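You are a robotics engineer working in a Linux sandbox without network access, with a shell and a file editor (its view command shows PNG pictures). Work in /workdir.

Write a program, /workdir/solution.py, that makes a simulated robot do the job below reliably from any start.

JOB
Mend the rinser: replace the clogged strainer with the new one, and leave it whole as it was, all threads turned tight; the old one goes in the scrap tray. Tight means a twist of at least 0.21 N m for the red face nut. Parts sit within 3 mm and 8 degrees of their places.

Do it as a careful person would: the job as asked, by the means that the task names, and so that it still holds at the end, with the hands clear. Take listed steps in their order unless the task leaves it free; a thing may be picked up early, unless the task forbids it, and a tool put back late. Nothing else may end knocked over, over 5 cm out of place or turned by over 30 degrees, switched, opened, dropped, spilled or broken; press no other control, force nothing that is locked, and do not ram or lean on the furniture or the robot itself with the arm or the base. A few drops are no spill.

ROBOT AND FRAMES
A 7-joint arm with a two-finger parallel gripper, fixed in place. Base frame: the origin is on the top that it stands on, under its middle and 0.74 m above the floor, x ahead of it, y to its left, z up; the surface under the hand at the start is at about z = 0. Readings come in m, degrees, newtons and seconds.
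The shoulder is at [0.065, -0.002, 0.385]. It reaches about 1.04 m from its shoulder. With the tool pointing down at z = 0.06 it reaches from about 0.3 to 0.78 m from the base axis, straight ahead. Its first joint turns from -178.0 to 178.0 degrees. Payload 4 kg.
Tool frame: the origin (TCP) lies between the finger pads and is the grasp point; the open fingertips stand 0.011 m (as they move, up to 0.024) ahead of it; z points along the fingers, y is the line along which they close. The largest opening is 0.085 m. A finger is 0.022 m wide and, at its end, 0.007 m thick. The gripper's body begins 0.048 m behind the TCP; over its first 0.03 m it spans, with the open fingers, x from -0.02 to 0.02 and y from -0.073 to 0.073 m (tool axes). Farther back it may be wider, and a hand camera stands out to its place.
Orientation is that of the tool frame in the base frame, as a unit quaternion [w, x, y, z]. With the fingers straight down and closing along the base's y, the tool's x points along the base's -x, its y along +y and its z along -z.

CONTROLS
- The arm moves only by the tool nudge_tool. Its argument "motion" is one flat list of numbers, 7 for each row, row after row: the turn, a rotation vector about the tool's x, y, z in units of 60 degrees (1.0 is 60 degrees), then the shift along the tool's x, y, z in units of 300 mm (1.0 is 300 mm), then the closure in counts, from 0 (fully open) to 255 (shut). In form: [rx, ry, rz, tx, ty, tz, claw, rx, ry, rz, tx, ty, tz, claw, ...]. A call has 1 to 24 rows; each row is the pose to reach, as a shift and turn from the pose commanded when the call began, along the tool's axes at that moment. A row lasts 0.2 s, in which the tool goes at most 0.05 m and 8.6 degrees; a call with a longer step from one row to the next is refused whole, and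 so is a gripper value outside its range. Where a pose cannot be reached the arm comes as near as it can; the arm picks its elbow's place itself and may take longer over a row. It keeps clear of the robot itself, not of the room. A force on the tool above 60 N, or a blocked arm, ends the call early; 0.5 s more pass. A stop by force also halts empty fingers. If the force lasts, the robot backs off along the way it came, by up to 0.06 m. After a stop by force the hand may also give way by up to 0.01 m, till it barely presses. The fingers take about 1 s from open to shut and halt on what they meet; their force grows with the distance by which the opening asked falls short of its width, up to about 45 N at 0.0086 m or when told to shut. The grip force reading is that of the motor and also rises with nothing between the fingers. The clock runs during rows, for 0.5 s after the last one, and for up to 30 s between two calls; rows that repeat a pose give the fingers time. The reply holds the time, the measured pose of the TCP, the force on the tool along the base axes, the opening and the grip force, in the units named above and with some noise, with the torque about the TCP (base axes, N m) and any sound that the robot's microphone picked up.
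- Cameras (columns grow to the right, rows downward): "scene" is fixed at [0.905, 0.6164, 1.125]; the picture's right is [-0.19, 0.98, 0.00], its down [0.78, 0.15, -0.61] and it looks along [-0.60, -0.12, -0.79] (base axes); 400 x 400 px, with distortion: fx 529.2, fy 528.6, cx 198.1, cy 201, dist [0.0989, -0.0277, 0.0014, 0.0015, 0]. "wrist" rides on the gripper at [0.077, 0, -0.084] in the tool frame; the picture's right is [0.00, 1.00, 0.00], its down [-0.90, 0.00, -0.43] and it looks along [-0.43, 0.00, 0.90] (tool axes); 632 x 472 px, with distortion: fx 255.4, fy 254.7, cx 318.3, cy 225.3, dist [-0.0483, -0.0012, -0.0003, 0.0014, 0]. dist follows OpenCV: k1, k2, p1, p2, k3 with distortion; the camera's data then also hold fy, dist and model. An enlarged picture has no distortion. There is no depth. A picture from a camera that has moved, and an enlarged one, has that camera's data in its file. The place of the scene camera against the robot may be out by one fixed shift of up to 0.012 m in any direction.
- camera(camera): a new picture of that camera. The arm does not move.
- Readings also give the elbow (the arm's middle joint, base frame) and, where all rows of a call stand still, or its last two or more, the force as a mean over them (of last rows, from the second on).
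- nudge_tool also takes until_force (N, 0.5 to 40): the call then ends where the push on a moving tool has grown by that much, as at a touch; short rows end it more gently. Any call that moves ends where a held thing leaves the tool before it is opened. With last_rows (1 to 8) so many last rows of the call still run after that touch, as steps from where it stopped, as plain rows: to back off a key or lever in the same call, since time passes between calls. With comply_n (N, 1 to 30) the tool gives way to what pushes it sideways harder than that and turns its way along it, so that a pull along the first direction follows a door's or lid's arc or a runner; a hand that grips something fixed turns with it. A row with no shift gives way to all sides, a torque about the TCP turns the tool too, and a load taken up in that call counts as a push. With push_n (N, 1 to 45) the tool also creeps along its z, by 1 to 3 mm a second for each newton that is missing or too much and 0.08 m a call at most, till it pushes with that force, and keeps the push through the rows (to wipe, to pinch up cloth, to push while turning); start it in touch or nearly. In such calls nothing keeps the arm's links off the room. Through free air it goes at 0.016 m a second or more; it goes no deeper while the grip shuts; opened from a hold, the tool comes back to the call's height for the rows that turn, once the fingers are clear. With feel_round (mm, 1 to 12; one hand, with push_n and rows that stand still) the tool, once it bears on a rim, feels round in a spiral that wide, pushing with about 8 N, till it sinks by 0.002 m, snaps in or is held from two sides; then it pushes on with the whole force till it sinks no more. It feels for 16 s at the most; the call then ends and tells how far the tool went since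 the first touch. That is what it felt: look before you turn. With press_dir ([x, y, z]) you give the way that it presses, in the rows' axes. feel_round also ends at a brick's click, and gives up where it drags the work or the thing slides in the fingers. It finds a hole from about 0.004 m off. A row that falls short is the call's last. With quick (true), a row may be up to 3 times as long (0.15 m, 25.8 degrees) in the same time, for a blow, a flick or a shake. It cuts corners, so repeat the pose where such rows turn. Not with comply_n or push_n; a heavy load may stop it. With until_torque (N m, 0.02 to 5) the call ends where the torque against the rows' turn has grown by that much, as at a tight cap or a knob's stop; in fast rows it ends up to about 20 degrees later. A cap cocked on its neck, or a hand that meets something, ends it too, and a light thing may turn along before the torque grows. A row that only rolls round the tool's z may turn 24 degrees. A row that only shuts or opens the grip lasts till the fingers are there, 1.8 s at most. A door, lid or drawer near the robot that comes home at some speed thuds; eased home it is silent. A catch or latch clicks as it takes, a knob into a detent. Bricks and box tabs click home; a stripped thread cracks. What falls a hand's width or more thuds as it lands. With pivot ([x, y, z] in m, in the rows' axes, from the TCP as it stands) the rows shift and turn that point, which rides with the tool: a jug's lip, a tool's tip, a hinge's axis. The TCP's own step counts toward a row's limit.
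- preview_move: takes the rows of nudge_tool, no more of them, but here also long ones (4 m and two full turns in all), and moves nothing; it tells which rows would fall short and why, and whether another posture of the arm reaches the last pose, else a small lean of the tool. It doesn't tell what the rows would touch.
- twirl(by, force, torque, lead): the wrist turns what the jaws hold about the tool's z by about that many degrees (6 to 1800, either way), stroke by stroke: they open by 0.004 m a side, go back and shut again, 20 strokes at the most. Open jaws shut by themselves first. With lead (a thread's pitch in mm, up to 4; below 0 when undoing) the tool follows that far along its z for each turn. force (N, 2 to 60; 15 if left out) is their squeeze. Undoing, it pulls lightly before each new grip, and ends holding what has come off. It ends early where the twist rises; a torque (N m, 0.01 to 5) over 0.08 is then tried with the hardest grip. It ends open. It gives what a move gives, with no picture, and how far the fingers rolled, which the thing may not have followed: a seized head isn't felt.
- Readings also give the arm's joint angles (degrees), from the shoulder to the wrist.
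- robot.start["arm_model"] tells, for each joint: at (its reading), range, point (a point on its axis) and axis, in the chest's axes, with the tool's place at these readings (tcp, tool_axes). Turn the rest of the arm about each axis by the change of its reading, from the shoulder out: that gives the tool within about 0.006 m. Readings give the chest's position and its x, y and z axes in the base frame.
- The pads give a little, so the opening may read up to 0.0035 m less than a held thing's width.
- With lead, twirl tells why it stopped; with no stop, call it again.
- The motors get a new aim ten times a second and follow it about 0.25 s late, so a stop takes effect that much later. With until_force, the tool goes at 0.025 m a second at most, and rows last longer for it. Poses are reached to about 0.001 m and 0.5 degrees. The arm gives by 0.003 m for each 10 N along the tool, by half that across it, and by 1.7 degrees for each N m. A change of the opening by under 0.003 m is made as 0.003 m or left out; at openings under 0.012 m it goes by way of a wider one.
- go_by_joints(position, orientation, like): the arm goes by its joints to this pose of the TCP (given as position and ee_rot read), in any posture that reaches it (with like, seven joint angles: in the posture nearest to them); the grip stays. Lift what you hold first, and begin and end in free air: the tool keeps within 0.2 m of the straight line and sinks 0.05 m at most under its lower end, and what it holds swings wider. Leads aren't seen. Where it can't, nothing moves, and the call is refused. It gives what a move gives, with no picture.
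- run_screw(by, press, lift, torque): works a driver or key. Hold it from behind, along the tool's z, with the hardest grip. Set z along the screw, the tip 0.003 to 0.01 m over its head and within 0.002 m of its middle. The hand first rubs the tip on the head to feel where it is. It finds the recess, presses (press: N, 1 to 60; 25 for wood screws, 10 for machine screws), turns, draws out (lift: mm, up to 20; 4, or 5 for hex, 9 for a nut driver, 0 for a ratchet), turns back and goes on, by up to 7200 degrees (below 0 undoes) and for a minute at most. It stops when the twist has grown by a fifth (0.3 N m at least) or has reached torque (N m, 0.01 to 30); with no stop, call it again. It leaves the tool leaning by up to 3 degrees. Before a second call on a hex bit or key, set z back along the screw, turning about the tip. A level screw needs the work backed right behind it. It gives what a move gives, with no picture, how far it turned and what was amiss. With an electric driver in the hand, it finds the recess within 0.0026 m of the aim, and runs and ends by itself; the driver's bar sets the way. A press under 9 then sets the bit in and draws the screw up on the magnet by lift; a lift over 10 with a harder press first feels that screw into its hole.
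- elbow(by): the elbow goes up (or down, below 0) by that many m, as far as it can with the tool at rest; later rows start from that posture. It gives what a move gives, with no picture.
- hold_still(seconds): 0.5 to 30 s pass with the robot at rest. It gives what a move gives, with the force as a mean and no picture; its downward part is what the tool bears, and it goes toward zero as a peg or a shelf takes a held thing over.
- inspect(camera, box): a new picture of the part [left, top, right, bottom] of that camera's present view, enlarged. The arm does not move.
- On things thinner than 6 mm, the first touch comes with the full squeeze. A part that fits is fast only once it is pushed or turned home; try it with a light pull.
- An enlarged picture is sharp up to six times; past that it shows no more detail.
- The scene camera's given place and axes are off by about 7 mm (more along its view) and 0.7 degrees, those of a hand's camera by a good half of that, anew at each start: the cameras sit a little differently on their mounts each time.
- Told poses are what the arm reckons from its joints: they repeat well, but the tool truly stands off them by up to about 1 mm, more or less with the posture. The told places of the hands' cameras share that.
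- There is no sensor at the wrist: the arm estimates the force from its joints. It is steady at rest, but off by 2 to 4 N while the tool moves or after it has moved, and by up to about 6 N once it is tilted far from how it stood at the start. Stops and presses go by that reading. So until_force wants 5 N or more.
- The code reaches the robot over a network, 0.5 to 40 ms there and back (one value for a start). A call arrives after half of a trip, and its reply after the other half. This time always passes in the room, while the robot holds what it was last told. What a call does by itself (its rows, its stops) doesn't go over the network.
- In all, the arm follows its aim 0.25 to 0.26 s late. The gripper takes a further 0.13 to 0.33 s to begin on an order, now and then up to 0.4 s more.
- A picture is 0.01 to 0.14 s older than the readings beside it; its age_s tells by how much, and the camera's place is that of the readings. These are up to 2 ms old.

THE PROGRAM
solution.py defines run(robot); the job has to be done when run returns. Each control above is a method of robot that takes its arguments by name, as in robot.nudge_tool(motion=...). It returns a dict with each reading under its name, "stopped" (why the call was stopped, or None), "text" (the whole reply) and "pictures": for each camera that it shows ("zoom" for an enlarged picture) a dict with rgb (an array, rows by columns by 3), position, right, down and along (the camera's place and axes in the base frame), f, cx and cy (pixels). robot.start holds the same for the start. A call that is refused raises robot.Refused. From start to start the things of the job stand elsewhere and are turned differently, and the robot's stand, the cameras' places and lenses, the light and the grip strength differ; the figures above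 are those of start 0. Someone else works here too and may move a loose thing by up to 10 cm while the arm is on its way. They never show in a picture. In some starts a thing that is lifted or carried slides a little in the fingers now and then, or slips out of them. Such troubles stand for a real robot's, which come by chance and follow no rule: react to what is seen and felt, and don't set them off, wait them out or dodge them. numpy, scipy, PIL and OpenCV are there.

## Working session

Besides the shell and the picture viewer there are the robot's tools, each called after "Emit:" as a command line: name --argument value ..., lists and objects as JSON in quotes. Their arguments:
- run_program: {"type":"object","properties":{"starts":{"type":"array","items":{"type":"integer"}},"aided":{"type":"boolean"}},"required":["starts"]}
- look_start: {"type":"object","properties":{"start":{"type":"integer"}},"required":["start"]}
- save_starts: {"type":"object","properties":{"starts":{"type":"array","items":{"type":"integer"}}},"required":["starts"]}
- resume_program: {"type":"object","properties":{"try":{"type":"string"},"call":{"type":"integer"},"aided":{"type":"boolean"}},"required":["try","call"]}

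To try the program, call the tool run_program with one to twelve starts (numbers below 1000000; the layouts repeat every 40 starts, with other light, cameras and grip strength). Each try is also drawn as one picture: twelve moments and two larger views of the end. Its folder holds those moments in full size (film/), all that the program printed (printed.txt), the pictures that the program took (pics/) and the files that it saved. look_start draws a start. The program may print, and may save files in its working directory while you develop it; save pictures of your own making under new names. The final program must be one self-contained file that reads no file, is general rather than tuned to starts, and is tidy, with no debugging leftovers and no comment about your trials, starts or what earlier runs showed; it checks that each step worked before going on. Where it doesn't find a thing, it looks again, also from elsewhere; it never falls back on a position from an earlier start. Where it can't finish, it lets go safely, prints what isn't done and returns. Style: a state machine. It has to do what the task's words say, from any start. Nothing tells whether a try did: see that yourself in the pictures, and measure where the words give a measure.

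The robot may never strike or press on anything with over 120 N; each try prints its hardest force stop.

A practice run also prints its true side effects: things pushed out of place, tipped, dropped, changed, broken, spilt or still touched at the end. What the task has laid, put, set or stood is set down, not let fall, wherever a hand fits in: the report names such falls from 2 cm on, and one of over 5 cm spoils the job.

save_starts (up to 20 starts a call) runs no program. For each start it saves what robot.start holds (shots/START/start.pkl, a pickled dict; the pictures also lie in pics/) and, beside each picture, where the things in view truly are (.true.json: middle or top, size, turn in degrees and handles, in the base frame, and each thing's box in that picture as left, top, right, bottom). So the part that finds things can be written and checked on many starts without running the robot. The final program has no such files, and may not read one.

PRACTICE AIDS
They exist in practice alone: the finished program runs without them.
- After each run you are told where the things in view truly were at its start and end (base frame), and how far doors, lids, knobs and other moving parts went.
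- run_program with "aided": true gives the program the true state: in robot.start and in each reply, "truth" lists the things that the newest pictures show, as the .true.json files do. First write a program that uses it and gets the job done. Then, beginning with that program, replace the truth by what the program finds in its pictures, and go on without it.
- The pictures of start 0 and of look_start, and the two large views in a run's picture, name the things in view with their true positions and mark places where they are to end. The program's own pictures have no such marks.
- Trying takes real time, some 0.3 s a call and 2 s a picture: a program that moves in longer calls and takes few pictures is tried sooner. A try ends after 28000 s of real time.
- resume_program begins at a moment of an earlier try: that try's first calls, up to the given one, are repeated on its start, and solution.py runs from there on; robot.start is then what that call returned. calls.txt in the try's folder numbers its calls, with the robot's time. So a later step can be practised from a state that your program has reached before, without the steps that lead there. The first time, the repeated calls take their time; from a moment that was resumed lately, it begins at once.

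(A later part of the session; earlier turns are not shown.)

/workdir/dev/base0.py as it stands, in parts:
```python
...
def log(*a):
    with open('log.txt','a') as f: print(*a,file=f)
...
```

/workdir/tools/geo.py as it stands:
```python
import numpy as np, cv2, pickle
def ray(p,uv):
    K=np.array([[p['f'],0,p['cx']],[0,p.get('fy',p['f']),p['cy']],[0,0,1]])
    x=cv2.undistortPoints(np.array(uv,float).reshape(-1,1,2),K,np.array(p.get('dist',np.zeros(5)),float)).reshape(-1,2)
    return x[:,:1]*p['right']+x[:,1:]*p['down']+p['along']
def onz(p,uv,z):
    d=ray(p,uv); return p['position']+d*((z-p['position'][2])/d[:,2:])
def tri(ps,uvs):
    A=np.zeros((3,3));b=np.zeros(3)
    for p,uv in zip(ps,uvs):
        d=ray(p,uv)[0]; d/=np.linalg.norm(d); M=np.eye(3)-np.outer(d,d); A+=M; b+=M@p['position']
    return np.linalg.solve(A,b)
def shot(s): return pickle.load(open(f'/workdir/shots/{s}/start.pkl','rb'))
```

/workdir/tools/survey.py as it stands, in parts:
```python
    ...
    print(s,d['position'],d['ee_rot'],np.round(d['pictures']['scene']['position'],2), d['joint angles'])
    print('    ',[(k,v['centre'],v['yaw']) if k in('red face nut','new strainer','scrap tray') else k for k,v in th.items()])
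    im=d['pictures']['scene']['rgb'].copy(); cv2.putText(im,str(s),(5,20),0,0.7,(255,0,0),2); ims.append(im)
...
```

```bash
cd /workdir; d=$(ls -d runs/* | tail -1); echo $d; head -150 $d/log.txt | grep -v '^mv\|^grip\|^back' | sed 's/ z=\[[^]]*\]//; s/p=\[[^ ]* *[^ ]* */z=/; s/red face nut//; s/F=\[[^]]*\]//' | cut -c1-170 | uniq
```

```text
runs/013_start1
start t=352.3 z=0.1659] y=4  Tz=-0.06 op=0.0272 gf=38 j3=41 j7=-59  ['3.44 times; it has an f, cx and cy of its own']
roll t=364.6 z=0.1649] y=-41  Tz=-0.01 op=0.0279 gf=38 j3=50 j7=-101  
roll t=376.5 z=0.1643] y=-41  Tz=0.05 op=0.0279 gf=37 j3=47 j7=-102  
roll t=387.8 z=0.1635] y=-40  Tz=0.09 op=0.0279 gf=38 j3=50 j7=-101  
roll t=397.6 z=0.1637] y=146  Tz=-0.31 op=0.0272 gf=38 j3=-15 j7=60 stopped in row 3: the torque grew by the amount asked; the c 
hold t=399.1 z=0.1637] y=146  Tz=-0.09 op=0.0268 gf=38 j3=-15 j7=61  
        [0.184, 0.665, 0.144] 11.0 0 [0.136, 0.153]
more t=400.1 z=0.1637] y=144  Tz=0.43 op=0.0272 gf=38 j3=-15 j7=59  
hold t=401.1 z=0.1637] y=144  Tz=0.25 op=0.0272 gf=38 j3=-15 j7=58  
        [0.184, 0.665, 0.144] 10.0 0 [0.136, 0.153]
more t=402.0 z=0.1637] y=141  Tz=0.47 op=0.0272 gf=38 j3=-14 j7=56  
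hold t=403.0 z=0.1636] y=141  Tz=0.22 op=0.0272 gf=38 j3=-14 j7=56  
        [0.184, 0.665, 0.144] 8.0 0 [0.136, 0.153]
more t=403.9 z=0.1636] y=138  Tz=0.59 op=0.0272 gf=38 j3=-14 j7=53  
hold t=404.9 z=0.1636] y=138  Tz=0.35 op=0.0272 gf=38 j3=-14 j7=53  
        [0.184, 0.665, 0.144] 6.0 0 [0.136, 0.153]
more t=405.9 z=0.1636] y=135  Tz=0.67 op=0.0276 gf=38 j3=-13 j7=51  
hold t=406.9 z=0.1636] y=135  Tz=0.43 op=0.0276 gf=38 j3=-13 j7=50  
        [0.184, 0.665, 0.144] 5.0 0 [0.136, 0.153]
more t=407.8 z=0.1636] y=132  Tz=0.54 op=0.0276 gf=38 j3=-12 j7=48  
hold t=408.8 z=0.1636] y=132  Tz=0.25 op=0.0276 gf=38 j3=-12 j7=47  
        [0.184, 0.665, 0.144] 4.0 0 [0.136, 0.153]
more t=409.7 z=0.1635] y=129  Tz=0.49 op=0.0279 gf=38 j3=-12 j7=45  
hold t=410.7 z=0.1635] y=129  Tz=0.32 op=0.0279 gf=38 j3=-12 j7=44  
        [0.184, 0.665, 0.144] 4.0 0 [0.136, 0.153]
more t=411.6 z=0.1635] y=126  Tz=0.49 op=0.0279 gf=38 j3=-11 j7=42  
hold t=412.6 z=0.1635] y=125  Tz=0.38 op=0.0279 gf=38 j3=-11 j7=42  
        [0.184, 0.665, 0.144] 4.0 0 [0.136, 0.153]
more t=413.6 z=0.1635] y=123  Tz=0.41 op=0.0279 gf=38 j3=-11 j7=39  
hold t=414.6 z=0.1635] y=123  Tz=0.24 op=0.0279 gf=37 j3=-11 j7=39  
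        [0.184, 0.665, 0.144] 4.0 0 [0.136, 0.153]
more t=415.5 z=0.1634] y=120  Tz=0.32 op=0.0279 gf=38 j3=-10 j7=36  
hold t=416.5 z=0.1634] y=119  Tz=0.2 op=0.0279 gf=38 j3=-10 j7=36  
        [0.184, 0.665, 0.144] 4.0 0 [0.136, 0.153]
more t=417.4 z=0.1634] y=116  Tz=0.24 op=0.0276 gf=38 j3=-10 j7=33  
hold t=418.4 z=0.1634] y=116  Tz=0.2 op=0.0276 gf=38 j3=-10 j7=33  
        [0.184, 0.665, 0.144] 4.0 0 [0.136, 0.153]
more t=419.4 z=0.1634] y=114  Tz=0.28 op=0.0276 gf=38 j3=-9 j7=31  
hold t=420.4 z=0.1633] y=113  Tz=-0.01 op=0.0276 gf=38 j3=-9 j7=30  
        [0.184, 0.665, 0.144] 3.0 0 [0.136, 0.153]
more t=421.3 z=0.1633] y=111  Tz=0.3 op=0.0272 gf=38 j3=-8 j7=28  
hold t=422.3 z=0.1633] y=110  Tz=0.05 op=0.0272 gf=38 j3=-8 j7=28  
        [0.184, 0.665, 0.144] 3.0 0 [0.136, 0.153]
more t=423.2 z=0.1635] y=108  Tz=0.45 op=0.0272 gf=38 j3=-8 j7=25  
hold t=424.2 z=0.1635] y=107  Tz=0.21 op=0.0272 gf=38 j3=-8 j7=25  
        [0.184, 0.665, 0.144] 3.0 0 [0.136, 0.153]
more t=425.2 z=0.1635] y=105  Tz=0.59 op=0.0272 gf=38 j3=-8 j7=23  
hold t=426.2 z=0.1635] y=105  Tz=0.33 op=0.0272 gf=38 j3=-8 j7=22  
        [0.184, 0.665, 0.144] 3.0 0 [0.136, 0.153]
```

```bash
cd /workdir
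cat > tools/col.py <<'E'
import sys; sys.path.insert(0,'/workdir/tools')
from geo import *
import json
def proj(p,X):
    d=np.atleast_2d(X)-p['position']; c=np.stack([d@p['right'],d@p['down'],d@p['along']],1)
    K=np.array([[p['f'],0,p['cx']],[0,p.get('fy',p['f']),p['cy']],[0,0,1]])
    return cv2.projectPoints(c,np.zeros(3),np.zeros(3),K,np.array(p.get('dist',np.zeros(5)),float))[0].reshape(-1,2)
for s in range(0,40,2):
    d=shot(s)['pictures']['scene']; im=d['rgb'].astype(float)
    th={t['name']:t for t in json.load(open(f'/workdir/shots/{s}/pics/000_scene.true.json'))['things'] if 'centre' in t}
    L=np.log(im+8); a=L[...,0]-L[...,1]; b=L[...,2]-L[...,1]
    out=f"{s:2d} med {np.median(im.reshape(-1,3),0)} ab({np.median(a):.2f},{np.median(b):.2f})"
    a-=np.median(a); b-=np.median(b)
    for n,key in (('red face nut',a),('blue bumper ring',b-a),('new strainer',-a),('scrap tray',-b)):
        if n not in th: continue
        l,t,r,bo=th[n]['box']; k=key[t:bo,l:r]; m=k>np.percentile(k,75)
        out+=f" {n.split()[0]}({a[t:bo,l:r][m].mean():.2f},{b[t:bo,l:r][m].mean():.2f})"
    uv=proj(d,th['red face nut']['centre'])[0]; l,t,r,bo=th['red face nut']['box']
    print(out,np.round(uv-[(l+r)/2,(t+bo)/2],1),round(d['f']))
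E
python3 tools/col.py
```

```text
 0 med [164. 163. 156.] ab(0.00,-0.05) red(1.10,-0.13) blue(-0.36,0.52) new(-0.69,-0.48) scrap(0.22,-1.40) [-5.4  5.4] 529
 2 med [108.  99.  86.] ab(0.08,-0.12) red(1.22,-0.14) blue(-0.42,0.58) new(-0.72,-0.46) [ 3.1 12.1] 529
 4 med [119. 111.  99.] ab(0.06,-0.09) red(1.22,-0.11) blue(-0.49,0.63) new(-0.84,-0.51) [3.7 1. ] 470
 6 med [135. 126. 114.] ab(0.05,-0.09) red(1.18,-0.08) blue(-0.47,0.60) new(-0.82,-0.52) scrap(0.22,-1.59) [-6.   4.9] 481
 8 med [142. 136. 126.] ab(0.03,-0.07) red(1.06,-0.10) blue(-0.34,0.51) new(-0.77,-0.49) scrap(0.22,-1.44) [-5.5  4.3] 424
10 med [134. 125. 112.] ab(0.06,-0.10) red(1.20,-0.08) blue(-0.49,0.61) new(-0.83,-0.53) [-6.8 -0.5] 477
12 med [128. 121. 108.] ab(0.05,-0.11) red(1.20,-0.12) blue(-0.47,0.58) new(-0.75,-0.49) [-0.3  4.5] 401
14 med [132. 125. 119.] ab(0.04,-0.04) red(1.17,-0.07) blue(-0.44,0.58) new(-0.68,-0.46) [-0.7  9.1] 394
16 med [142. 135. 122.] ab(0.04,-0.09) red(1.20,-0.09) blue(-0.42,0.55) new(-0.72,-0.50) [8.9 4.8] 414
18 med [162. 153. 142.] ab(0.05,-0.07) red(1.08,-0.06) blue(-0.40,0.55) new(-0.79,-0.50) scrap(0.22,-1.45) [-3.8  2.5] 448
20 med [135. 128. 117.] ab(0.05,-0.08) red(1.12,-0.15) blue(-0.37,0.52) new(-0.74,-0.48) scrap(0.22,-1.51) [ 3.7 -0.2] 529
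22 med [156. 147. 137.] ab(0.06,-0.06) red(1.26,-0.10) blue(-0.46,0.59) new(-0.77,-0.51) [4.7 2.2] 464
24 med [122. 109.  91.] ab(0.10,-0.15) red(1.25,-0.13) blue(-0.45,0.60) new(-0.80,-0.52) scrap(0.20,-1.66) [-5.6  5.8] 437
26 med [131. 121. 113.] ab(0.06,-0.07) red(1.20,-0.08) blue(-0.47,0.59) new(-0.81,-0.51) scrap(0.22,-1.55) [-0.5  4.2] 405
28 med [137. 134. 129.] ab(0.01,-0.03) red(1.13,-0.08) blue(-0.43,0.57) new(-0.76,-0.49) [1.  7.6] 460
30 med [140. 129. 116.] ab(0.07,-0.07) red(1.21,-0.09) blue(-0.48,0.62) new(-0.65,-0.44) [-4.  -1.8] 405
32 med [143. 129. 120.] ab(0.09,-0.07) red(1.21,-0.08) blue(-0.45,0.59) new(-0.78,-0.52) scrap(0.22,-1.53) [2.7 3.3] 435
34 med [139. 138. 133.] ab(0.00,-0.02) red(1.16,-0.07) blue(-0.44,0.57) new(-0.77,-0.49) scrap(0.22,-1.39) [5.1 7.9] 401
36 med [254. 253. 239.] ab(0.00,-0.03) red(1.25,-0.11) blue(-0.37,0.54) new(-0.71,-0.54) scrap(0.22,-1.53) [-2.2  5.7] 420
38 med [132. 119. 108.] ab(0.09,-0.09) red(1.16,-0.07) blue(-0.34,0.50) new(-0.75,-0.50) [-5.3  0.7] 374
```

```bash
cd /workdir; mkdir -p src; cat > src/a_head.py <<'E'
"""Mend the rinser: swap its clogged strainer for the new one and tighten it up again.

The rinser is a stack on an upright threaded stem: strainer, bumper ring, spray face, face nut.
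Lengths are in metres and angles in degrees, in the robot's base frame unless said otherwise.
"""
from dataclasses import dataclass

import cv2
import numpy as np
from scipy.optimize import least_squares
from scipy.spatial.transform import Rotation

UP = np.array([0.0, 0.0, 1.0])


@dataclass(frozen=True)
class Part:
    """A round part. Its place is the middle of its foot; heights count from there."""
    name: str
    colour: str
    width: float
    height: float
    seat: float      # height of its foot on the closed rinser
    tips: float      # height to which the fingertips come down its side
    outline: tuple   # (radius, height) circles that span the patch of its colour


NUT = Part("face nut", "red", 0.028, 0.017, 0.136, 0.0045,
           ((0.0138, 0.0052), (0.0138, 0.0162), (0.0132, 0.017)))
FACE = Part("spray face", "white", 0.045, 0.013, 0.123, 0.0048,
            ((0.0225, 0.0), (0.0225, 0.013)))
RING = Part("bumper ring", "blue", 0.058, 0.021, 0.105, 0.004,
            ((0.028, 0.0), (0.029, 0.001), (0.029, 0.020), (0.028, 0.021)))
OLD = Part("clogged strainer", "brown", 0.034, 0.014, 0.105, 0.0025,
           ((0.017, 0.0005), (0.017, 0.0135), (0.0165, 0.014)))
NEW = Part("new strainer", "green", 0.034, 0.014, 0.105, 0.0025,
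           ((0.017, 0.012), (0.017, 0.0135), (0.0165, 0.014)))


def unit(v):
    return v / np.linalg.norm(v, axis=-1, keepdims=True)


def turn(vector):
    """Rotation matrix of a rotation vector given in degrees."""
    return Rotation.from_rotvec(np.array(vector, float), degrees=True).as_matrix()


def heading(angle):
    return np.array([np.cos(np.radians(angle)), np.sin(np.radians(angle)), 0.0])


def at_height(place, z):
    return np.array([place[0], place[1], z], float)


def circles(place, axis, outline, count=48):
    """Points on coaxial (radius, height) circles about an axis through a place."""
    first = unit(np.cross(axis, [1.0, 0, 0] if abs(axis[0]) < 0.9 else [0, 1.0, 0]))
    angles = np.linspace(0, 2 * np.pi, count, endpoint=False)[:, None]
    round_ = np.cos(angles) * first + np.sin(angles) * np.cross(axis, first)
    return np.vstack([place + height * axis + radius * round_ for radius, height in outline])
E
cat > src/b_view.py <<'E'


# ---------------------------------------------------------------- pictures

class View:
    """One picture with its camera's geometry and its colours freed from the colour cast."""

    def __init__(self, picture, cast=None):
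        self.rgb = np.asarray(picture["rgb"], np.float32)
        self.position = np.array(picture["position"], float)
        axes = np.array([picture["right"], picture["down"], picture["along"]], float).T
        self.axes = Rotation.from_matrix(axes).as_matrix()
        self.f = picture["f"]
        self.lens = np.array([[self.f, 0, picture["cx"]], [0, picture.get("fy", self.f), picture["cy"]], [0, 0, 1]])
        self.dist = np.array(picture.get("dist", np.zeros(5)), float)
        self.size = np.array(self.rgb.shape[1::-1])
        logs = np.log(cv2.GaussianBlur(self.rgb, (0, 0), 0.6) + 8)
        chroma = logs[..., [0, 2]] - logs[..., [1]]
        self.grey = self.rgb.mean(axis=2)
        self.cast = np.median(chroma[self.grey > 50], axis=0) if cast is None else cast
        self.redness, self.blueness = np.moveaxis(chroma - self.cast, 2, 0)

    def pixels(self, points):
        local = (np.atleast_2d(points) - self.position) @ self.axes
        flat = local[:, :2] / np.maximum(local[:, 2:], 1e-3)
        if self.dist.any():
            k1, k2, p1, p2, k3 = self.dist
            x, y = np.clip(flat, -1.7, 1.7).T
            rr = x * x + y * y
            gain = 1 + rr * (k1 + rr * (k2 + rr * k3))
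            flat = np.stack([x * gain + 2 * p1 * x * y + p2 * (rr + 2 * x * x),
                             y * gain + 2 * p2 * x * y + p1 * (rr + 2 * y * y)], axis=1)
        return flat * self.lens[[0, 1], [0, 1]] + self.lens[:2, 2]

    def rays(self, pixels):
        flat = cv2.undistortPoints(np.array(pixels, float).reshape(-1, 1, 2), self.lens, self.dist).reshape(-1, 2)
        return unit(np.c_[flat, np.ones(len(flat))] @ self.axes.T)

    def on_level(self, pixels, z):
        """Where the pixels' rays meet the level z."""
        rays = self.rays(pixels)
        return self.position + rays * (z - self.position[2]) / np.minimum(rays[:, 2:], -1e-3)

    def shows(self, pixels, border=0):
        return np.all((pixels >= border) & (pixels <= self.size - 1 - border), axis=-1)

    def sample(self, image, pixels):
        grid = np.asarray(pixels, np.float32).reshape(-1, 1, 2)
        values = cv2.remap(image, grid, None, cv2.INTER_LINEAR, borderMode=cv2.BORDER_REPLICATE)
        return values.reshape(np.shape(pixels)[:-1] + image.shape[2:])

    def mask(self, colour):
        r, b = self.redness, self.blueness
        if colour == "red":
            return (r > 0.55) & (b > -0.5)
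        if colour == "blue":
            return (b > 0.2) & (b - r > 0.45)
        if colour == "green":
            return (r < -0.3) & (b < -0.12)
        if colour == "yellow":
            return (b < -0.75) & (r > -0.05) & (r < 0.55)
        if colour == "brown":
            return (r - b > 0.45) & (r > 0.05) & (r < 0.6) & (b < -0.2) & (b > -0.95)
        return (abs(r) < 0.15) & (abs(b) < 0.15) & (self.grey > 60)

    def blobs(self, colour, least=6):
        """Pixel lists of the connected patches of a colour."""
        count, labels, stats, _ = cv2.connectedComponentsWithStats(self.mask(colour).astype(np.uint8))
        return [np.argwhere(labels == i)[:, ::-1].astype(float)
                for i in range(1, count) if stats[i, cv2.CC_STAT_AREA] >= least]

    def stencil(self, points):
        """Mask of the convex hull of some points."""
        canvas = np.zeros(self.grey.shape, np.uint8)
        corners = np.clip(self.pixels(points), -5000, 5000)
        cv2.fillConvexPoly(canvas, cv2.convexHull(np.round(corners * 16).astype(np.int32)), 1, shift=4)
        return canvas > 0


def body(part, place, axis=UP):
    return circles(place, axis, ((part.width / 2, 0.0), (part.width / 2, part.height)))


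def overlap(seen, expected, window):
    return (seen & expected & window).sum() / max(((seen | expected) & window).sum(), 1)


def spot_rinsers(view):
    """(likeness, place) of what looks like the closed rinser, the best first."""
    found = []
    red, blue = view.mask("red"), view.mask("blue")
    for blob in view.blobs("red", 12):
        place = at_height(view.on_level(blob.mean(axis=0), NUT.seat + 0.011)[0], 0)
        nut, face, ring = (view.stencil(circles(place + p.seat * UP, UP, p.outline)) for p in (NUT, FACE, RING))
        face &= ~view.stencil(circles(place + RING.seat * UP, UP, RING.outline[:1])) | view.stencil(
            circles(place + RING.seat * UP, UP, ((FACE.width / 2, RING.height), (FACE.width / 2, 0.031))))
        window = view.stencil(circles(place, UP, ((0.038, 0.108), (0.038, 0.15))))
        found.append((overlap(red, nut, window) * overlap(blue, ring & ~face & ~nut, window), place))
    return sorted(found, key=lambda item: -item[0])


def spot_parts(view, part):
    """(likeness, place) of what looks like the part standing on the table, the best first."""
    found = []
    mask = view.mask(part.colour)
    middle = (part.outline[0][1] + part.outline[-1][1]) / 2
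    for blob in view.blobs(part.colour, 12):
        place = at_height(view.on_level(blob.mean(axis=0), middle)[0], 0)
        window = view.stencil(circles(place, UP, ((0.8 * part.width, 0), (0.8 * part.width, part.height))))
        found.append((overlap(mask, view.stencil(circles(place, UP, part.outline)), window), place))
    return sorted(found, key=lambda item: -item[0])
E
cat > tools/lib.py <<'E'
import glob, json, pickle, os, sys
for f in sorted(glob.glob('/workdir/src/[a-y]_*.py')): exec(compile(open(f).read(),f,'exec'),globals())
np.set_printoptions(precision=4,suppress=True,linewidth=170)
def shot(s): return pickle.load(open(f'/workdir/shots/{s}/start.pkl','rb'))
def truth(s):
    th={}
    for c in ('scene','wrist'):
        for t in json.load(open(f'/workdir/shots/{s}/pics/000_{c}.true.json'))['things']:
            if 'centre' in t: th[t['name']]=t
    return th
def load(f):
    f=f.replace('.png','').replace('.json','')
    p=json.load(open(f+'.json')); p['rgb']=cv2.imread(f+'.png')[...,::-1].copy(); return p
E
cat > tools/t1.py <<'E'
from lib import *
for s in range(40):
    d=shot(s)['pictures']; th=truth(s); out=f'{s:2d}'
    for c in ('scene','wrist'):
        v=View(d[c])
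        for fn,n in ((spot_rinsers,'red face nut'),(lambda v:spot_parts(v,NEW),'new strainer')):
            r=fn(v); T=np.array(th[n]['centre'])[:2]
            good=[(q,np.linalg.norm(p[:2]-T)) for q,p in r if np.linalg.norm(p[:2]-T)<.05]; bad=[q for q,p in r if np.linalg.norm(p[:2]-T)>=.05]
            out+=' | '+(f'{good[0][0]:.2f} {good[0][1]*1000:2.0f}' if good else ' --    ')+f' / {max(bad,default=0):.2f}'
    print(out)
E
cd tools; python3 t1.py
```

```text
 0 | 0.53 16 / 0.02 | 0.78 18 / 0.69 | 0.49 10 / 0.01 | 0.78 14 / 0.62
 1 | 0.48 19 / 0.03 | 0.85 21 / 0.73 | 0.62  7 / 0.00 |  --     / 0.55
 2 | 0.54 41 / 0.00 | 0.81 43 / 0.59 |  --     / 0.00 |  --     / 0.60
 3 | 0.58  7 / 0.04 | 0.75  6 / 0.66 | 0.58 19 / 0.01 | 0.78 14 / 0.00
 4 | 0.51 10 / 0.00 | 0.89 10 / 0.75 | 0.47  3 / 0.03 | 0.85  4 / 0.80
 5 | 0.66 16 / 0.01 | 0.80 15 / 0.78 | 0.39 11 / 0.00 | 0.37 10 / 0.75
 6 | 0.60 17 / 0.00 | 0.86 11 / 0.74 |  --     / 0.01 | 0.85  2 / 0.58
 7 | 0.63 13 / 0.01 | 0.88 10 / 0.74 | 0.57  5 / 0.01 | 0.84  8 / 0.00
 8 | 0.50 14 / 0.02 | 0.84 12 / 0.69 | 0.53 13 / 0.00 |  --     / 0.65
 9 | 0.66 19 / 0.00 | 0.92 15 / 0.70 | 0.31 11 / 0.01 |  --     / 0.57
10 | 0.65 13 / 0.01 | 0.88 15 / 0.77 | 0.34  9 / 0.01 | 0.80  9 / 0.77
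11 | 0.55  3 / 0.00 | 0.81  1 / 0.77 | 0.53  6 / 0.00 | 0.79  8 / 0.53
12 | 0.62 15 / 0.00 | 0.82 11 / 0.74 | 0.53  3 / 0.01 | 0.85  3 / 0.00
13 | 0.46 21 / 0.01 | 0.83 16 / 0.62 | 0.58  1 / 0.00 | 0.75  0 / 0.40
14 | 0.56 28 / 0.00 | 0.72 32 / 0.84 |  --     / 0.00 |  --     / 0.00
15 | 0.45 22 / 0.01 | 0.78 23 / 0.73 | 0.47  2 / 0.01 | 0.80  2 / 0.10
16 | 0.54 23 / 0.01 | 0.76 25 / 0.68 |  --     / 0.00 | 0.85  8 / 0.00
17 | 0.54 40 / 0.01 | 0.77 37 / 0.74 | 0.64  6 / 0.01 | 0.88  7 / 0.00
18 | 0.58  7 / 0.03 | 0.86  6 / 0.67 |  --     / 0.00 | 0.77  8 / 0.81
19 | 0.47  8 / 0.00 | 0.77  9 / 0.68 | 0.57 10 / 0.03 | 0.60 13 / 0.70
20 | 0.47 10 / 0.02 | 0.82 10 / 0.60 | 0.60 12 / 0.00 | 0.82 14 / 0.60
21 | 0.58  5 / 0.04 | 0.88  4 / 0.68 | 0.72  7 / 0.01 | 0.48  7 / 0.00
22 | 0.54 13 / 0.00 | 0.83 10 / 0.74 | 0.48  4 / 0.02 | 0.77  4 / 0.70
23 | 0.61 19 / 0.03 | 0.90 16 / 0.70 | 0.60  6 / 0.00 | 0.84  8 / 0.48
24 | 0.66 19 / 0.00 | 0.86 22 / 0.67 | 0.50  2 / 0.01 | 0.93  5 / 0.66
25 | 0.55 11 / 0.02 | 0.83 10 / 0.64 | 0.42 15 / 0.00 |  --     / 0.51
26 | 0.23 25 / 0.00 | 0.82 15 / 0.76 |  --     / 0.00 | 0.35  8 / 0.91
27 | 0.61 13 / 0.01 | 0.86  5 / 0.78 | 0.18 11 / 0.00 | 0.82 10 / 0.58
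28 | 0.57 19 / 0.01 | 0.90  9 / 0.68 | 0.49  7 / 0.01 | 0.79 11 / 0.00
29 | 0.63  7 / 0.00 | 0.83 11 / 0.00 | 0.54 17 / 0.00 | 0.73 19 / 0.40
30 | 0.48 12 / 0.00 | 0.66 15 / 0.64 | 0.19 16 / 0.00 | 0.78  7 / 0.36
31 | 0.48 10 / 0.02 | 0.87 10 / 0.68 | 0.68  5 / 0.01 | 0.84  7 / 0.12
32 | 0.54 12 / 0.00 | 0.78 11 / 0.70 | 0.42  3 / 0.00 | 0.87  4 / 0.67
33 | 0.61  7 / 0.02 | 0.90  3 / 0.77 | 0.52  4 / 0.01 | 0.81  6 / 0.67
34 | 0.53 26 / 0.00 | 0.87 22 / 0.68 |  --     / 0.00 |  --     / 0.82
35 | 0.55 21 / 0.02 | 0.72 21 / 0.72 | 0.65  5 / 0.00 | 0.83  2 / 0.00
36 | 0.43 18 / 0.01 | 0.78 20 / 0.82 | 0.54  5 / 0.00 | 0.89  6 / 0.59
37 | 0.70 12 / 0.00 | 0.94 10 / 0.65 | 0.54 10 / 0.01 | 0.79  7 / 0.85
38 | 0.45 12 / 0.03 | 0.81 14 / 0.72 | 0.68 13 / 0.00 | 0.90 13 / 0.00
39 | 0.55  7 / 0.00 | 0.86 11 / 0.71 | 0.53  5 / 0.03 | 0.82  6 / 0.00
```

```bash
cd /workdir
python3 - <<'E'
s=open('src/b_view.py').read()
a=s.index('class View:'); b=s.index('    def pixels(')
s=s[:a]+'''class Camera:
    """A camera's lens and place. Its axes are the columns right, down and along."""

    def __init__(self, picture):
        self.position = np.array(picture["position"], float)
        axes = np.array([picture["right"], picture["down"], picture["along"]], float).T
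        self.axes = Rotation.from_matrix(axes).as_matrix()
        self.f = picture["f"]
        self.lens = np.array([[self.f, 0, picture["cx"]], [0, picture.get("fy", self.f), picture["cy"]], [0, 0, 1]])
        self.dist = np.array(picture.get("dist", np.zeros(5)), float)
        self.size = np.array(np.shape(picture["rgb"])[1::-1])

    def placed(self, position, axes):
        other = copy(self)
        other.position, other.axes = position, axes
        return other

    def corrected(self, error):
        """The same with a mounting error (shift, then turn, in its own axes) put right."""
        return self.placed(self.position + self.axes @ error[:3], self.axes @ turn(error[3:]))

'''+s[b:]
s=s.replace('''    def sample(self, image''','''
class View(Camera):
    """A picture, with its colours freed from the camera's colour cast."""

    def __init__(self, picture, cast=None):
        super().__init__(picture)
        self.rgb = np.asarray(picture["rgb"], np.float32)
        self.grey = self.rgb.mean(axis=2)
        logs = np.log(cv2.GaussianBlur(self.rgb, (0, 0), 0.6) + 8)
        chroma = logs[..., [0, 2]] - logs[..., [1]]
        self.cast = np.median(chroma[self.grey > 50], axis=0) if cast is None else cast
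        self.redness, self.blueness = np.moveaxis(chroma - self.cast, 2, 0)

    def sample(self, image''')
open('src/b_view.py','w').write(s)
s=open('src/a_head.py').read()
s=s.replace("from dataclasses import dataclass","from copy import copy\nfrom dataclasses import dataclass")
open('src/a_head.py','w').write(s)
E
cat > src/d_arm.py <<'E'


# ---------------------------------------------------------------- the arm

SHOULDER = np.array([0.06, 0.0, 0.385])   # on the axis of the first joint
WRIST_BACK = 0.31                         # from the TCP to the wrist's middle
REACH = (0.29, 0.718)                     # usable distances from the shoulder to the wrist
FINGERS_DOWN = np.diag([1.0, -1.0, -1.0])
FULL_OPENING = 0.085
MOST_ROWS = 24


def azimuth(place):
    return np.degrees(np.arctan2(place[1] - SHOULDER[1], place[0] - SHOULDER[0]))


def radius(place):
    return np.hypot(place[0] - SHOULDER[0], place[1] - SHOULDER[1])


def wrapped(angle):
    return (angle + 180) % 360 - 180


def tips_ahead(opening):
    """How far the fingertips stand ahead of the TCP: the fingers swing on parallel links."""
    return np.sqrt(0.0575 ** 2 - (opening / 2 - 0.0055) ** 2) - 0.033


@dataclass(frozen=True, eq=False)
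class Pose:
    """A pose of the tool; its axes are the columns x, y, z."""
    place: np.ndarray
    axes: np.ndarray

    @staticmethod
    def of(place, spin, lean=(0.0, 0.0, 0.0)):
        """Fingers down, the camera turned by spin from the outward side, then leaned by a rotation vector."""
        return Pose(np.array(place, float), turn(lean) @ turn((azimuth(place) + spin) * UP) @ FINGERS_DOWN)

    @property
    def lean(self):
        axis = np.cross(-UP, self.axes[:, 2])
        sine = np.linalg.norm(axis)
        return axis * np.degrees(np.arctan2(sine, -self.axes[2, 2])) / max(sine, 1e-9)

    @property
    def spin(self):
        x = turn(-self.lean) @ self.axes[:, 0]
        return wrapped(np.degrees(np.arctan2(x[1], x[0])) - azimuth(self.place))

    def shifted(self, shift):
        return Pose(self.place + shift, self.axes)

    def at(self, z):
        return Pose(at_height(self.place, z), self.axes)

    def to_base(self, points):
        return self.place + points @ self.axes.T

    def to_tool(self, points):
        return (points - self.place) @ self.axes

    def in_reach(self):
        span = np.linalg.norm(self.place - WRIST_BACK * self.axes[:, 2] - SHOULDER)
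        return REACH[0] <= span <= REACH[1]


def sweep(start, end, step=0.035, angle=8.0, start_spin=None):
    """Poses from start to end that go round the arm's axis and never twist the wrist past its stop."""
    def polar(pose, spin):
        return np.array([radius(pose.place), azimuth(pose.place), pose.place[2], spin, *pose.lean])

    first, last = polar(start, start.spin if start_spin is None else start_spin), polar(end, end.spin)
    change = last - first
    length = np.linalg.norm([change[0], np.radians(change[1]) * max(first[0], last[0]), change[2]])
    turning = abs(change[1] + change[3]) + np.linalg.norm(change[4:])
    count = int(np.ceil(max(length / step, turning / angle, 1e-6)))
    poses = []
    for share in np.arange(1, count + 1) / count:
        r, towards, z, spin, *lean = first + share * change
        poses.append(Pose.of(at_height(SHOULDER + r * heading(towards), z), spin, lean))
    return poses


class Arm:
    """The robot's arm, hand and cameras. It keeps both the commanded pose (aim) and the measured one."""

    def __init__(self, robot):
        self.robot = robot
        self.read(robot.start)
        self.aim = self.pose
        self.claw = 0.0
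        self.first_views = {name: View(picture) for name, picture in robot.start["pictures"].items()}
        self.errors = {name: np.zeros(6) for name in self.first_views}
        wrist = self.first_views["wrist"]
        self.mount = Pose(self.pose.to_tool(wrist.position), self.pose.axes.T @ wrist.axes)

    def read(self, reply):
        w, x, y, z = reply["ee_rot"]
        self.pose = Pose(np.array(reply["position"], float), Rotation.from_quat([x, y, z, w]).as_matrix())
        self.force = np.array(reply["wrist_force"], float)
        self.twist = -np.dot(reply["ft_torque"], self.pose.axes[:, 2])
        self.opening = reply["opening"]
        self.joints = reply["joint angles"]
        self.stopped = reply["stopped"]

    @property
    def spin(self):
        """The commanded spin, unwrapped to the side on which the last joint stands."""
        return self.joints[6] + wrapped(self.aim.spin - self.joints[6])

    def rows(self, poses):
        motion, before = [], np.zeros(3)
        for pose in poses:
            vector = Rotation.from_matrix(self.aim.axes.T @ pose.axes).as_rotvec(degrees=True)
            if np.linalg.norm(vector - before) > 180:
                vector = vector - 360 * unit(vector)
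            before = vector
            motion += [*(vector / 60), *(self.aim.to_tool(pose.place) / 0.3), self.claw]
        return [float(value) for value in motion]

    def can_follow(self, poses):
        picks = np.unique(np.linspace(0, len(poses) - 1, MOST_ROWS).round().astype(int))
        try:
            reply = self.robot.preview_move(motion=self.rows([poses[i] for i in picks]))
        except self.robot.Refused:
            return False
        return "fall short" not in reply["text"]

    def follow(self, poses, rest=0, **options):
        """Run through the poses and rest some rows at the last. False if the arm was stopped or fell short."""
        poses = list(poses) + [poses[-1]] * rest
        for first in range(0, len(poses), MOST_ROWS):
            batch = poses[first:first + MOST_ROWS]
            reply = self.robot.nudge_tool(motion=self.rows(batch), **options)
            self.read(reply)
            if self.stopped or "out of reach" in reply["text"]:
                self.aim = self.pose
                return False
            self.aim = self.pose if "push_n" in options else batch[-1]
        return True

    def move(self, pose, step=0.035, rest=0, **options):
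        return self.follow(sweep(self.aim, pose, step, start_spin=self.spin), rest, **options)

    def roll(self, angle, advance=0.0, rate=20.0, **options):
        """Turn about the tool's z (above 0 does a thread up) and advance along it."""
        count = int(np.ceil(abs(angle) / rate))
        return self.follow([Pose(self.aim.place + share * advance * self.aim.axes[:, 2],
                                 self.aim.axes @ turn(share * angle * UP))
                            for share in np.arange(1, count + 1) / count], **options)

    def by_joints(self, pose, swivel=0.0):
        x, y, z, w = Rotation.from_matrix(pose.axes).as_quat()
        like = [azimuth(pose.place) + swivel / 2, 45, swivel, 70, -swivel, 65, pose.spin]
        try:
            reply = self.robot.go_by_joints(position=pose.place.tolist(), orientation=[w, x, y, z], like=like)
        except self.robot.Refused:
            return False
        self.read(reply)
        self.aim = self.pose if self.stopped else pose
        return not self.stopped

    def level_elbow(self):
        """Bring the elbow to its highest, from where it can swing to both sides."""
        if abs(self.joints[2]) > 8:
            self.read(self.robot.elbow(by=0.3))

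    def set_opening(self, opening):
        """Choose the opening that the coming rows ask for."""
        self.claw = float(np.clip(255 * (1 - opening / FULL_OPENING), 0, 255))

    def grip(self, opening=0.0):
        self.set_opening(opening)
        self.follow([self.aim])

    def wait(self, seconds=0.5):
        self.read(self.robot.hold_still(seconds=seconds))

    def camera(self, name, pose=None):
        """Where a camera is, or would be with the tool at a pose."""
        camera = self.first_views[name]
        if name == "wrist":
            pose = pose or self.pose
            camera = camera.placed(pose.to_base(self.mount.place), pose.axes @ self.mount.axes)
        return camera.corrected(self.errors[name])

    def look(self, name="wrist"):
        picture = self.robot.camera(camera=name)["pictures"][name]
        return View(picture, self.first_views[name].cast).corrected(self.errors[name])

    def zoom(self, place, extent, name="wrist"):
        """An enlarged picture that shows all within extent of a place."""
        camera = self.camera(name)
        corners = camera.pixels(place + extent * np.vstack([camera.axes.T[:2], -camera.axes.T[:2]]))
        share = np.clip((np.ptp(corners, axis=0) / camera.size).max(), 1 / 6, 1.0)
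        half = share * camera.size / 2
        middle = np.clip((corners.min(axis=0) + corners.max(axis=0)) / 2, half, camera.size - half)
        box = np.round(np.r_[middle - half, middle + half]).astype(int).tolist()
        picture = self.robot.inspect(camera=name, box=box)["pictures"]["zoom"]
        return View(picture, self.first_views[name].cast).corrected(self.errors[name])
E
cat > dev/spy.py <<'E'


# ---- development wrapper: logs every call
KNOWN=('clock','position','ee_rot','wrist_force','ft_torque','opening','grasp_force','joint angles','elbow','chest position','chest axes',"joints allow a turn about the tool's z of",'truth','mean force')
np.set_printoptions(precision=4,suppress=True,linewidth=200)
def log(*a):
    with open('log.txt','a') as f: print(*a,file=f)
_print=print
class Spy:
    def __init__(s,robot): s._r=robot; s.start=robot.start; s.Refused=robot.Refused; s.n=0; s.pics=0; s.truth=robot.start.get('truth')
    def __getattr__(s,name):
        f=getattr(s._r,name)
        def call(**kw):
            s.n+=1
            try: r=f(**kw)
            except s.Refused as e:
                log(f'#{s.n} {name} REFUSED {e}'); raise
            if r.get('truth'): s.truth=r['truth']
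            o={k:v for k,v in kw.items() if k not in('motion','position','orientation','like')}
            if name in('camera','inspect'):
                s.pics+=1
                t=' '.join(f"{t['name'].split()[-2][:3]}{t['centre']}/{t['tilt']}".replace(' ','') for t in r.get('truth') or [] if 'centre' in t and t['name'].split()[0] in('red','blue','white','new','clogged'))
                log(f'#{s.n} pic{s.pics} {name} {kw["camera"]} {t}')
            elif name=='preview_move': log(f'#{s.n} preview',r['text'][:140])
            else:
                w,x,y,z=r['ee_rot']; P=Pose(np.array(r['position']),Rotation.from_quat([x,y,z,w]).as_matrix()); j=r['joint angles']
                snd=[l[:150] for l in r['text'].split('\n') if l.split(':')[0] not in KNOWN and not l.startswith('stop')]
                log(f"#{s.n} {name[:5]}{len(kw.get('motion',[]))//7 or ''} {o or ''} t={r['clock']} {P.place} sp={P.spin:.0f} ln={np.round(P.lean[:2],1)} F={r['wrist_force']} Tz={r['ft_torque'][2]} op={r['opening']} gf={r['grasp_force']:.0f} j3={j[2]:.0f} j7={j[6]:.0f} {('STOP '+r['stopped'][8:90]) if r['stopped'] else ''} {snd or ''}")
            return r
        return call
def true_of(spy,name):
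    for t in spy.truth or []:
        if t['name']==name and 'centre' in t: return t
E
cat src/[a-y]_*.py dev/spy.py > solution.py; cat >> solution.py <<'E'
def run(robot):
    robot=Spy(robot); arm=Arm(robot)
    c=spot_rinsers(arm.first_views['scene'])[0][1]
    out=heading(azimuth(c))
    side=1 if arm.spin>0 else -1
    p=at_height(SHOULDER+out*min(radius(c)-.03,.6),.33)
    goal=Pose.of(p,100*side)
    path=sweep(arm.aim,goal,start_spin=arm.spin)
    if arm.can_follow(path): arm.follow(path)
    else: arm.by_joints(goal)
    c=spot_rinsers(arm.look())[0][1]; out=heading(azimuth(c))
    for k,spin in enumerate((120*side,0,-120*side)):
        for back in ((.06,.01) if k%2==0 else (.01,.06)):
            arm.move(Pose.of(at_height(c-back*out,.25),spin),rest=1)
            arm.look(); arm.zoom(at_height(c,.132),.036)
        if spin==0: arm.level_elbow()
    for spin in (-120*side,0,120*side):
        arm.move(Pose.of(at_height(c,.19),spin),rest=1); arm.zoom(at_height(c,.135),.032)
    arm.zoom(arm.pose.place+.1*UP,.13,'scene')
    t=np.array(true_of(robot,'red face nut')['centre'])
    arm.set_opening(.045); arm.move(Pose.of(at_height(t,.1635),0),rest=1); arm.zoom(at_height(c,.147),.02); arm.grip()
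    arm.wait()
    for i in range(5): arm.roll(6,rate=2); 
    arm.grip(.045)
E
```

```text
(no output)
```

Emit:
run_program --starts '[0,1,2,5,18,26,30,36]' --aided true

```text
start 0: the program ran to its end; ended at 38 s after 39 calls; force stops 0; side effects: none; picture: runs/014_start0/film.png
truly, at the start (base frame, m): new strainer middle [0.27, 0.727, 0.007], turned 36.0 degrees; blue bumper ring middle [0.254, 0.594, 0.116], turned 45.0 degrees; white spray face middle [0.254, 0.594, 0.129], turned 45.0 degrees; red face nut middle [0.254, 0.594, 0.144], turned 45.0 degrees; scrap tray top [0.064, 0.389, 0.004], turned 45.0 degrees; scrap tray middle [0.064, 0.389, 0.013], turned 45.0 degrees
truly, at the end (base frame, m): new strainer middle [0.27, 0.727, 0.007], turned 36.0 degrees; blue bumper ring middle [0.254, 0.594, 0.115], turned 45.0 degrees; white spray face middle [0.254, 0.594, 0.129], turned 45.0 degrees; red face nut middle [0.254, 0.594, 0.144], turned 29.0 degrees; scrap tray top [0.064, 0.389, 0.004], turned 45.0 degrees; leaflet middle [0.06, 0.714, 0.133], turned 47.0 degrees; scrap tray middle [0.064, 0.389, 0.013], turned 45.0 degrees

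start 1: the program ran to its end; ended at 38 s after 39 calls; force stops 0; side effects: none; picture: runs/014_start1/film.png
truly, at the start (base frame, m): new strainer middle [0.3, 0.753, 0.007], turned -69.0 degrees; blue bumper ring middle [0.184, 0.665, 0.116], turned 45.0 degrees; white spray face middle [0.184, 0.665, 0.129], turned 45.0 degrees; red face nut middle [0.184, 0.665, 0.144], turned 45.0 degrees; scrap tray top [-0.007, 0.46, 0.004], turned 45.0 degrees; scrap tray middle [-0.007, 0.46, 0.013], turned 45.0 degrees
truly, at the end (base frame, m): new strainer middle [0.3, 0.753, 0.007], turned -69.0 degrees; blue bumper ring middle [0.184, 0.665, 0.115], turned 45.0 degrees; white spray face middle [0.184, 0.665, 0.129], turned 45.0 degrees; red face nut middle [0.184, 0.665, 0.144], turned 27.0 degrees; scrap tray top [-0.007, 0.46, 0.004], turned 45.0 degrees; leaflet middle [0.042, 0.838, 0.133], turned 48.0 degrees; scrap tray middle [-0.007, 0.46, 0.013], turned 45.0 degrees

start 2: the program ran to its end; ended at 39 s after 38 calls; force stops 0; side effects: none; picture: runs/014_start2/film.png
truly, at the start (base frame, m): new strainer middle [0.007, -0.457, 0.007], turned -23.0 degrees; blue bumper ring middle [0.113, -0.523, 0.116], turned 135.0 degrees; white spray face middle [0.113, -0.523, 0.129], turned 135.0 degrees; red face nut middle [0.113, -0.523, 0.144], turned 135.0 degrees; scrap tray top [0.318, -0.714, 0.004], turned 135.0 degrees
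truly, at the end (base frame, m): new strainer middle [0.007, -0.457, 0.007], turned -23.0 degrees; blue bumper ring middle [0.113, -0.523, 0.115], turned 135.0 degrees; white spray face middle [0.113, -0.523, 0.129], turned 135.0 degrees; red face nut middle [0.113, -0.523, 0.144], turned 114.0 degrees; scrap tray top [0.318, -0.714, 0.004], turned 135.0 degrees; leaflet middle [0.029, -0.7, 0.133], turned 141.0 degrees; scrap tray middle [0.318, -0.714, 0.013], turned 135.0 degrees

start 5: the program ran to its end; ended at 38 s after 39 calls; force stops 0; side effects: none; picture: runs/014_start5/film.png
truly, at the start (base frame, m): new strainer middle [0.183, 0.705, 0.007], turned 158.0 degrees; blue bumper ring middle [0.219, 0.629, 0.116], turned 45.0 degrees; white spray face middle [0.219, 0.629, 0.129], turned 45.0 degrees; red face nut middle [0.219, 0.629, 0.144], turned 45.0 degrees; scrap tray top [0.028, 0.424, 0.004], turned 45.0 degrees; scrap tray middle [0.028, 0.424, 0.013], turned 45.0 degrees; leaflet middle [0.077, 0.797, 0.133], turned 47.0 degrees
truly, at the end (base frame, m): new strainer middle [0.183, 0.705, 0.007], turned 158.0 degrees; blue bumper ring middle [0.219, 0.629, 0.115], turned 45.0 degrees; white spray face middle [0.219, 0.629, 0.129], turned 45.0 degrees; red face nut middle [0.219, 0.629, 0.144], turned 31.0 degrees; scrap tray top [0.028, 0.424, 0.004], turned 45.0 degrees; leaflet middle [0.077, 0.797, 0.133], turned 47.0 degrees; scrap tray middle [0.028, 0.424, 0.013], turned 45.0 degrees

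start 18: the program ran to its end; ended at 37 s after 39 calls; force stops 0; side effects: none; picture: runs/014_start18/film.png
truly, at the start (base frame, m): new strainer middle [0.844, 0.284, 0.007], turned 73.0 degrees; blue bumper ring middle [0.65, 0.29, 0.116], turned 0.0 degrees; white spray face middle [0.65, 0.29, 0.129], turned 0.0 degrees; red face nut middle [0.65, 0.29, 0.144], turned 0.0 degrees; scrap tray top [0.37, 0.28, 0.004], turned 0.0 degrees; scrap tray middle [0.37, 0.28, 0.013], turned 0.0 degrees
truly, at the end (base frame, m): new strainer middle [0.844, 0.284, 0.007], turned 73.0 degrees; blue bumper ring middle [0.65, 0.29, 0.115], turned 0.0 degrees; white spray face middle [0.65, 0.29, 0.129], turned 0.0 degrees; red face nut middle [0.65, 0.29, 0.144], turned -17.0 degrees; scrap tray top [0.37, 0.28, 0.004], turned 0.0 degrees; leaflet middle [0.667, 0.478, 0.133], turned -10.0 degrees; scrap tray middle [0.37, 0.28, 0.013], turned 0.0 degrees

start 26: the program ran to its end; ended at 40 s after 39 calls; force stops 0; side effects: none; picture: runs/014_start26/film.png
truly, at the start (base frame, m): new strainer middle [0.382, 0.635, 0.007], turned 113.0 degrees; blue bumper ring middle [0.254, 0.665, 0.116], turned 45.0 degrees; white spray face middle [0.254, 0.665, 0.129], turned 45.0 degrees; red face nut middle [0.254, 0.665, 0.144], turned 45.0 degrees; scrap tray top [0.064, 0.46, 0.004], turned 45.0 degrees; brass thumb nut middle [-0.194, 0.238, 0.009], turned 45.0 degrees; brass thumb nut middle [-0.244, 0.279, 0.009], turned 45.0 degrees; brass thumb nut middle [-0.144, 0.196, 0.009], turned 45.0 degrees; scrap tray middle [0.064, 0.46, 0.013], turned 45.0 degrees
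truly, at the end (base frame, m): new strainer middle [0.382, 0.635, 0.007], turned 113.0 degrees; blue bumper ring middle [0.254, 0.665, 0.115], turned 45.0 degrees; white spray face middle [0.254, 0.665, 0.129], turned 45.0 degrees; red face nut middle [0.254, 0.665, 0.144], turned 30.0 degrees; scrap tray top [0.064, 0.46, 0.004], turned 45.0 degrees; leaflet middle [0.208, 0.877, 0.133], turned 35.0 degrees; scrap tray middle [0.064, 0.46, 0.013], turned 45.0 degrees

start 30: the program ran to its end; ended at 41 s after 39 calls; force stops 0; side effects: none; picture: runs/014_start30/film.png
truly, at the start (base frame, m): new strainer middle [0.517, -0.16, 0.007], turned 44.0 degrees; blue bumper ring middle [0.523, 0.042, 0.116], turned -135.0 degrees; white spray face middle [0.523, 0.042, 0.129], turned -135.0 degrees; red face nut middle [0.523, 0.042, 0.144], turned -135.0 degrees; scrap tray top [0.714, 0.247, 0.004], turned -135.0 degrees
truly, at the end (base frame, m): new strainer middle [0.517, -0.16, 0.007], turned 44.0 degrees; blue bumper ring middle [0.523, 0.042, 0.115], turned -135.0 degrees; white spray face middle [0.523, 0.042, 0.129], turned -135.0 degrees; red face nut middle [0.523, 0.042, 0.144], turned -158.0 degrees; scrap tray top [0.714, 0.247, 0.004], turned -135.0 degrees; leaflet middle [0.757, -0.017, 0.133], turned -137.0 degrees; scrap tray middle [0.714, 0.247, 0.013], turned -135.0 degrees

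start 36: the program ran to its end; ended at 38 s after 39 calls; force stops 0; side effects: none; picture: runs/014_start36/film.png
truly, at the start (base frame, m): new strainer middle [0.54, 0.158, 0.007], turned -39.0 degrees; blue bumper ring middle [0.6, 0.24, 0.116], turned 0.0 degrees; white spray face middle [0.6, 0.24, 0.129], turned 0.0 degrees; red face nut middle [0.6, 0.24, 0.144], turned 0.0 degrees; scrap tray top [0.32, 0.23, 0.004], turned 0.0 degrees; leaflet middle [0.681, 0.414, 0.133], turned -2.0 degrees; scrap tray middle [0.32, 0.23, 0.013], turned 0.0 degrees
truly, at the end (base frame, m): new strainer middle [0.54, 0.158, 0.007], turned -39.0 degrees; blue bumper ring middle [0.6, 0.24, 0.115], turned 0.0 degrees; white spray face middle [0.6, 0.24, 0.129], turned 0.0 degrees; red face nut middle [0.6, 0.24, 0.144], turned -19.0 degrees; scrap tray top [0.32, 0.23, 0.004], turned 0.0 degrees; leaflet middle [0.681, 0.414, 0.133], turned -2.0 degrees; scrap tray middle [0.32, 0.23, 0.013], turned 0.0 degrees
```

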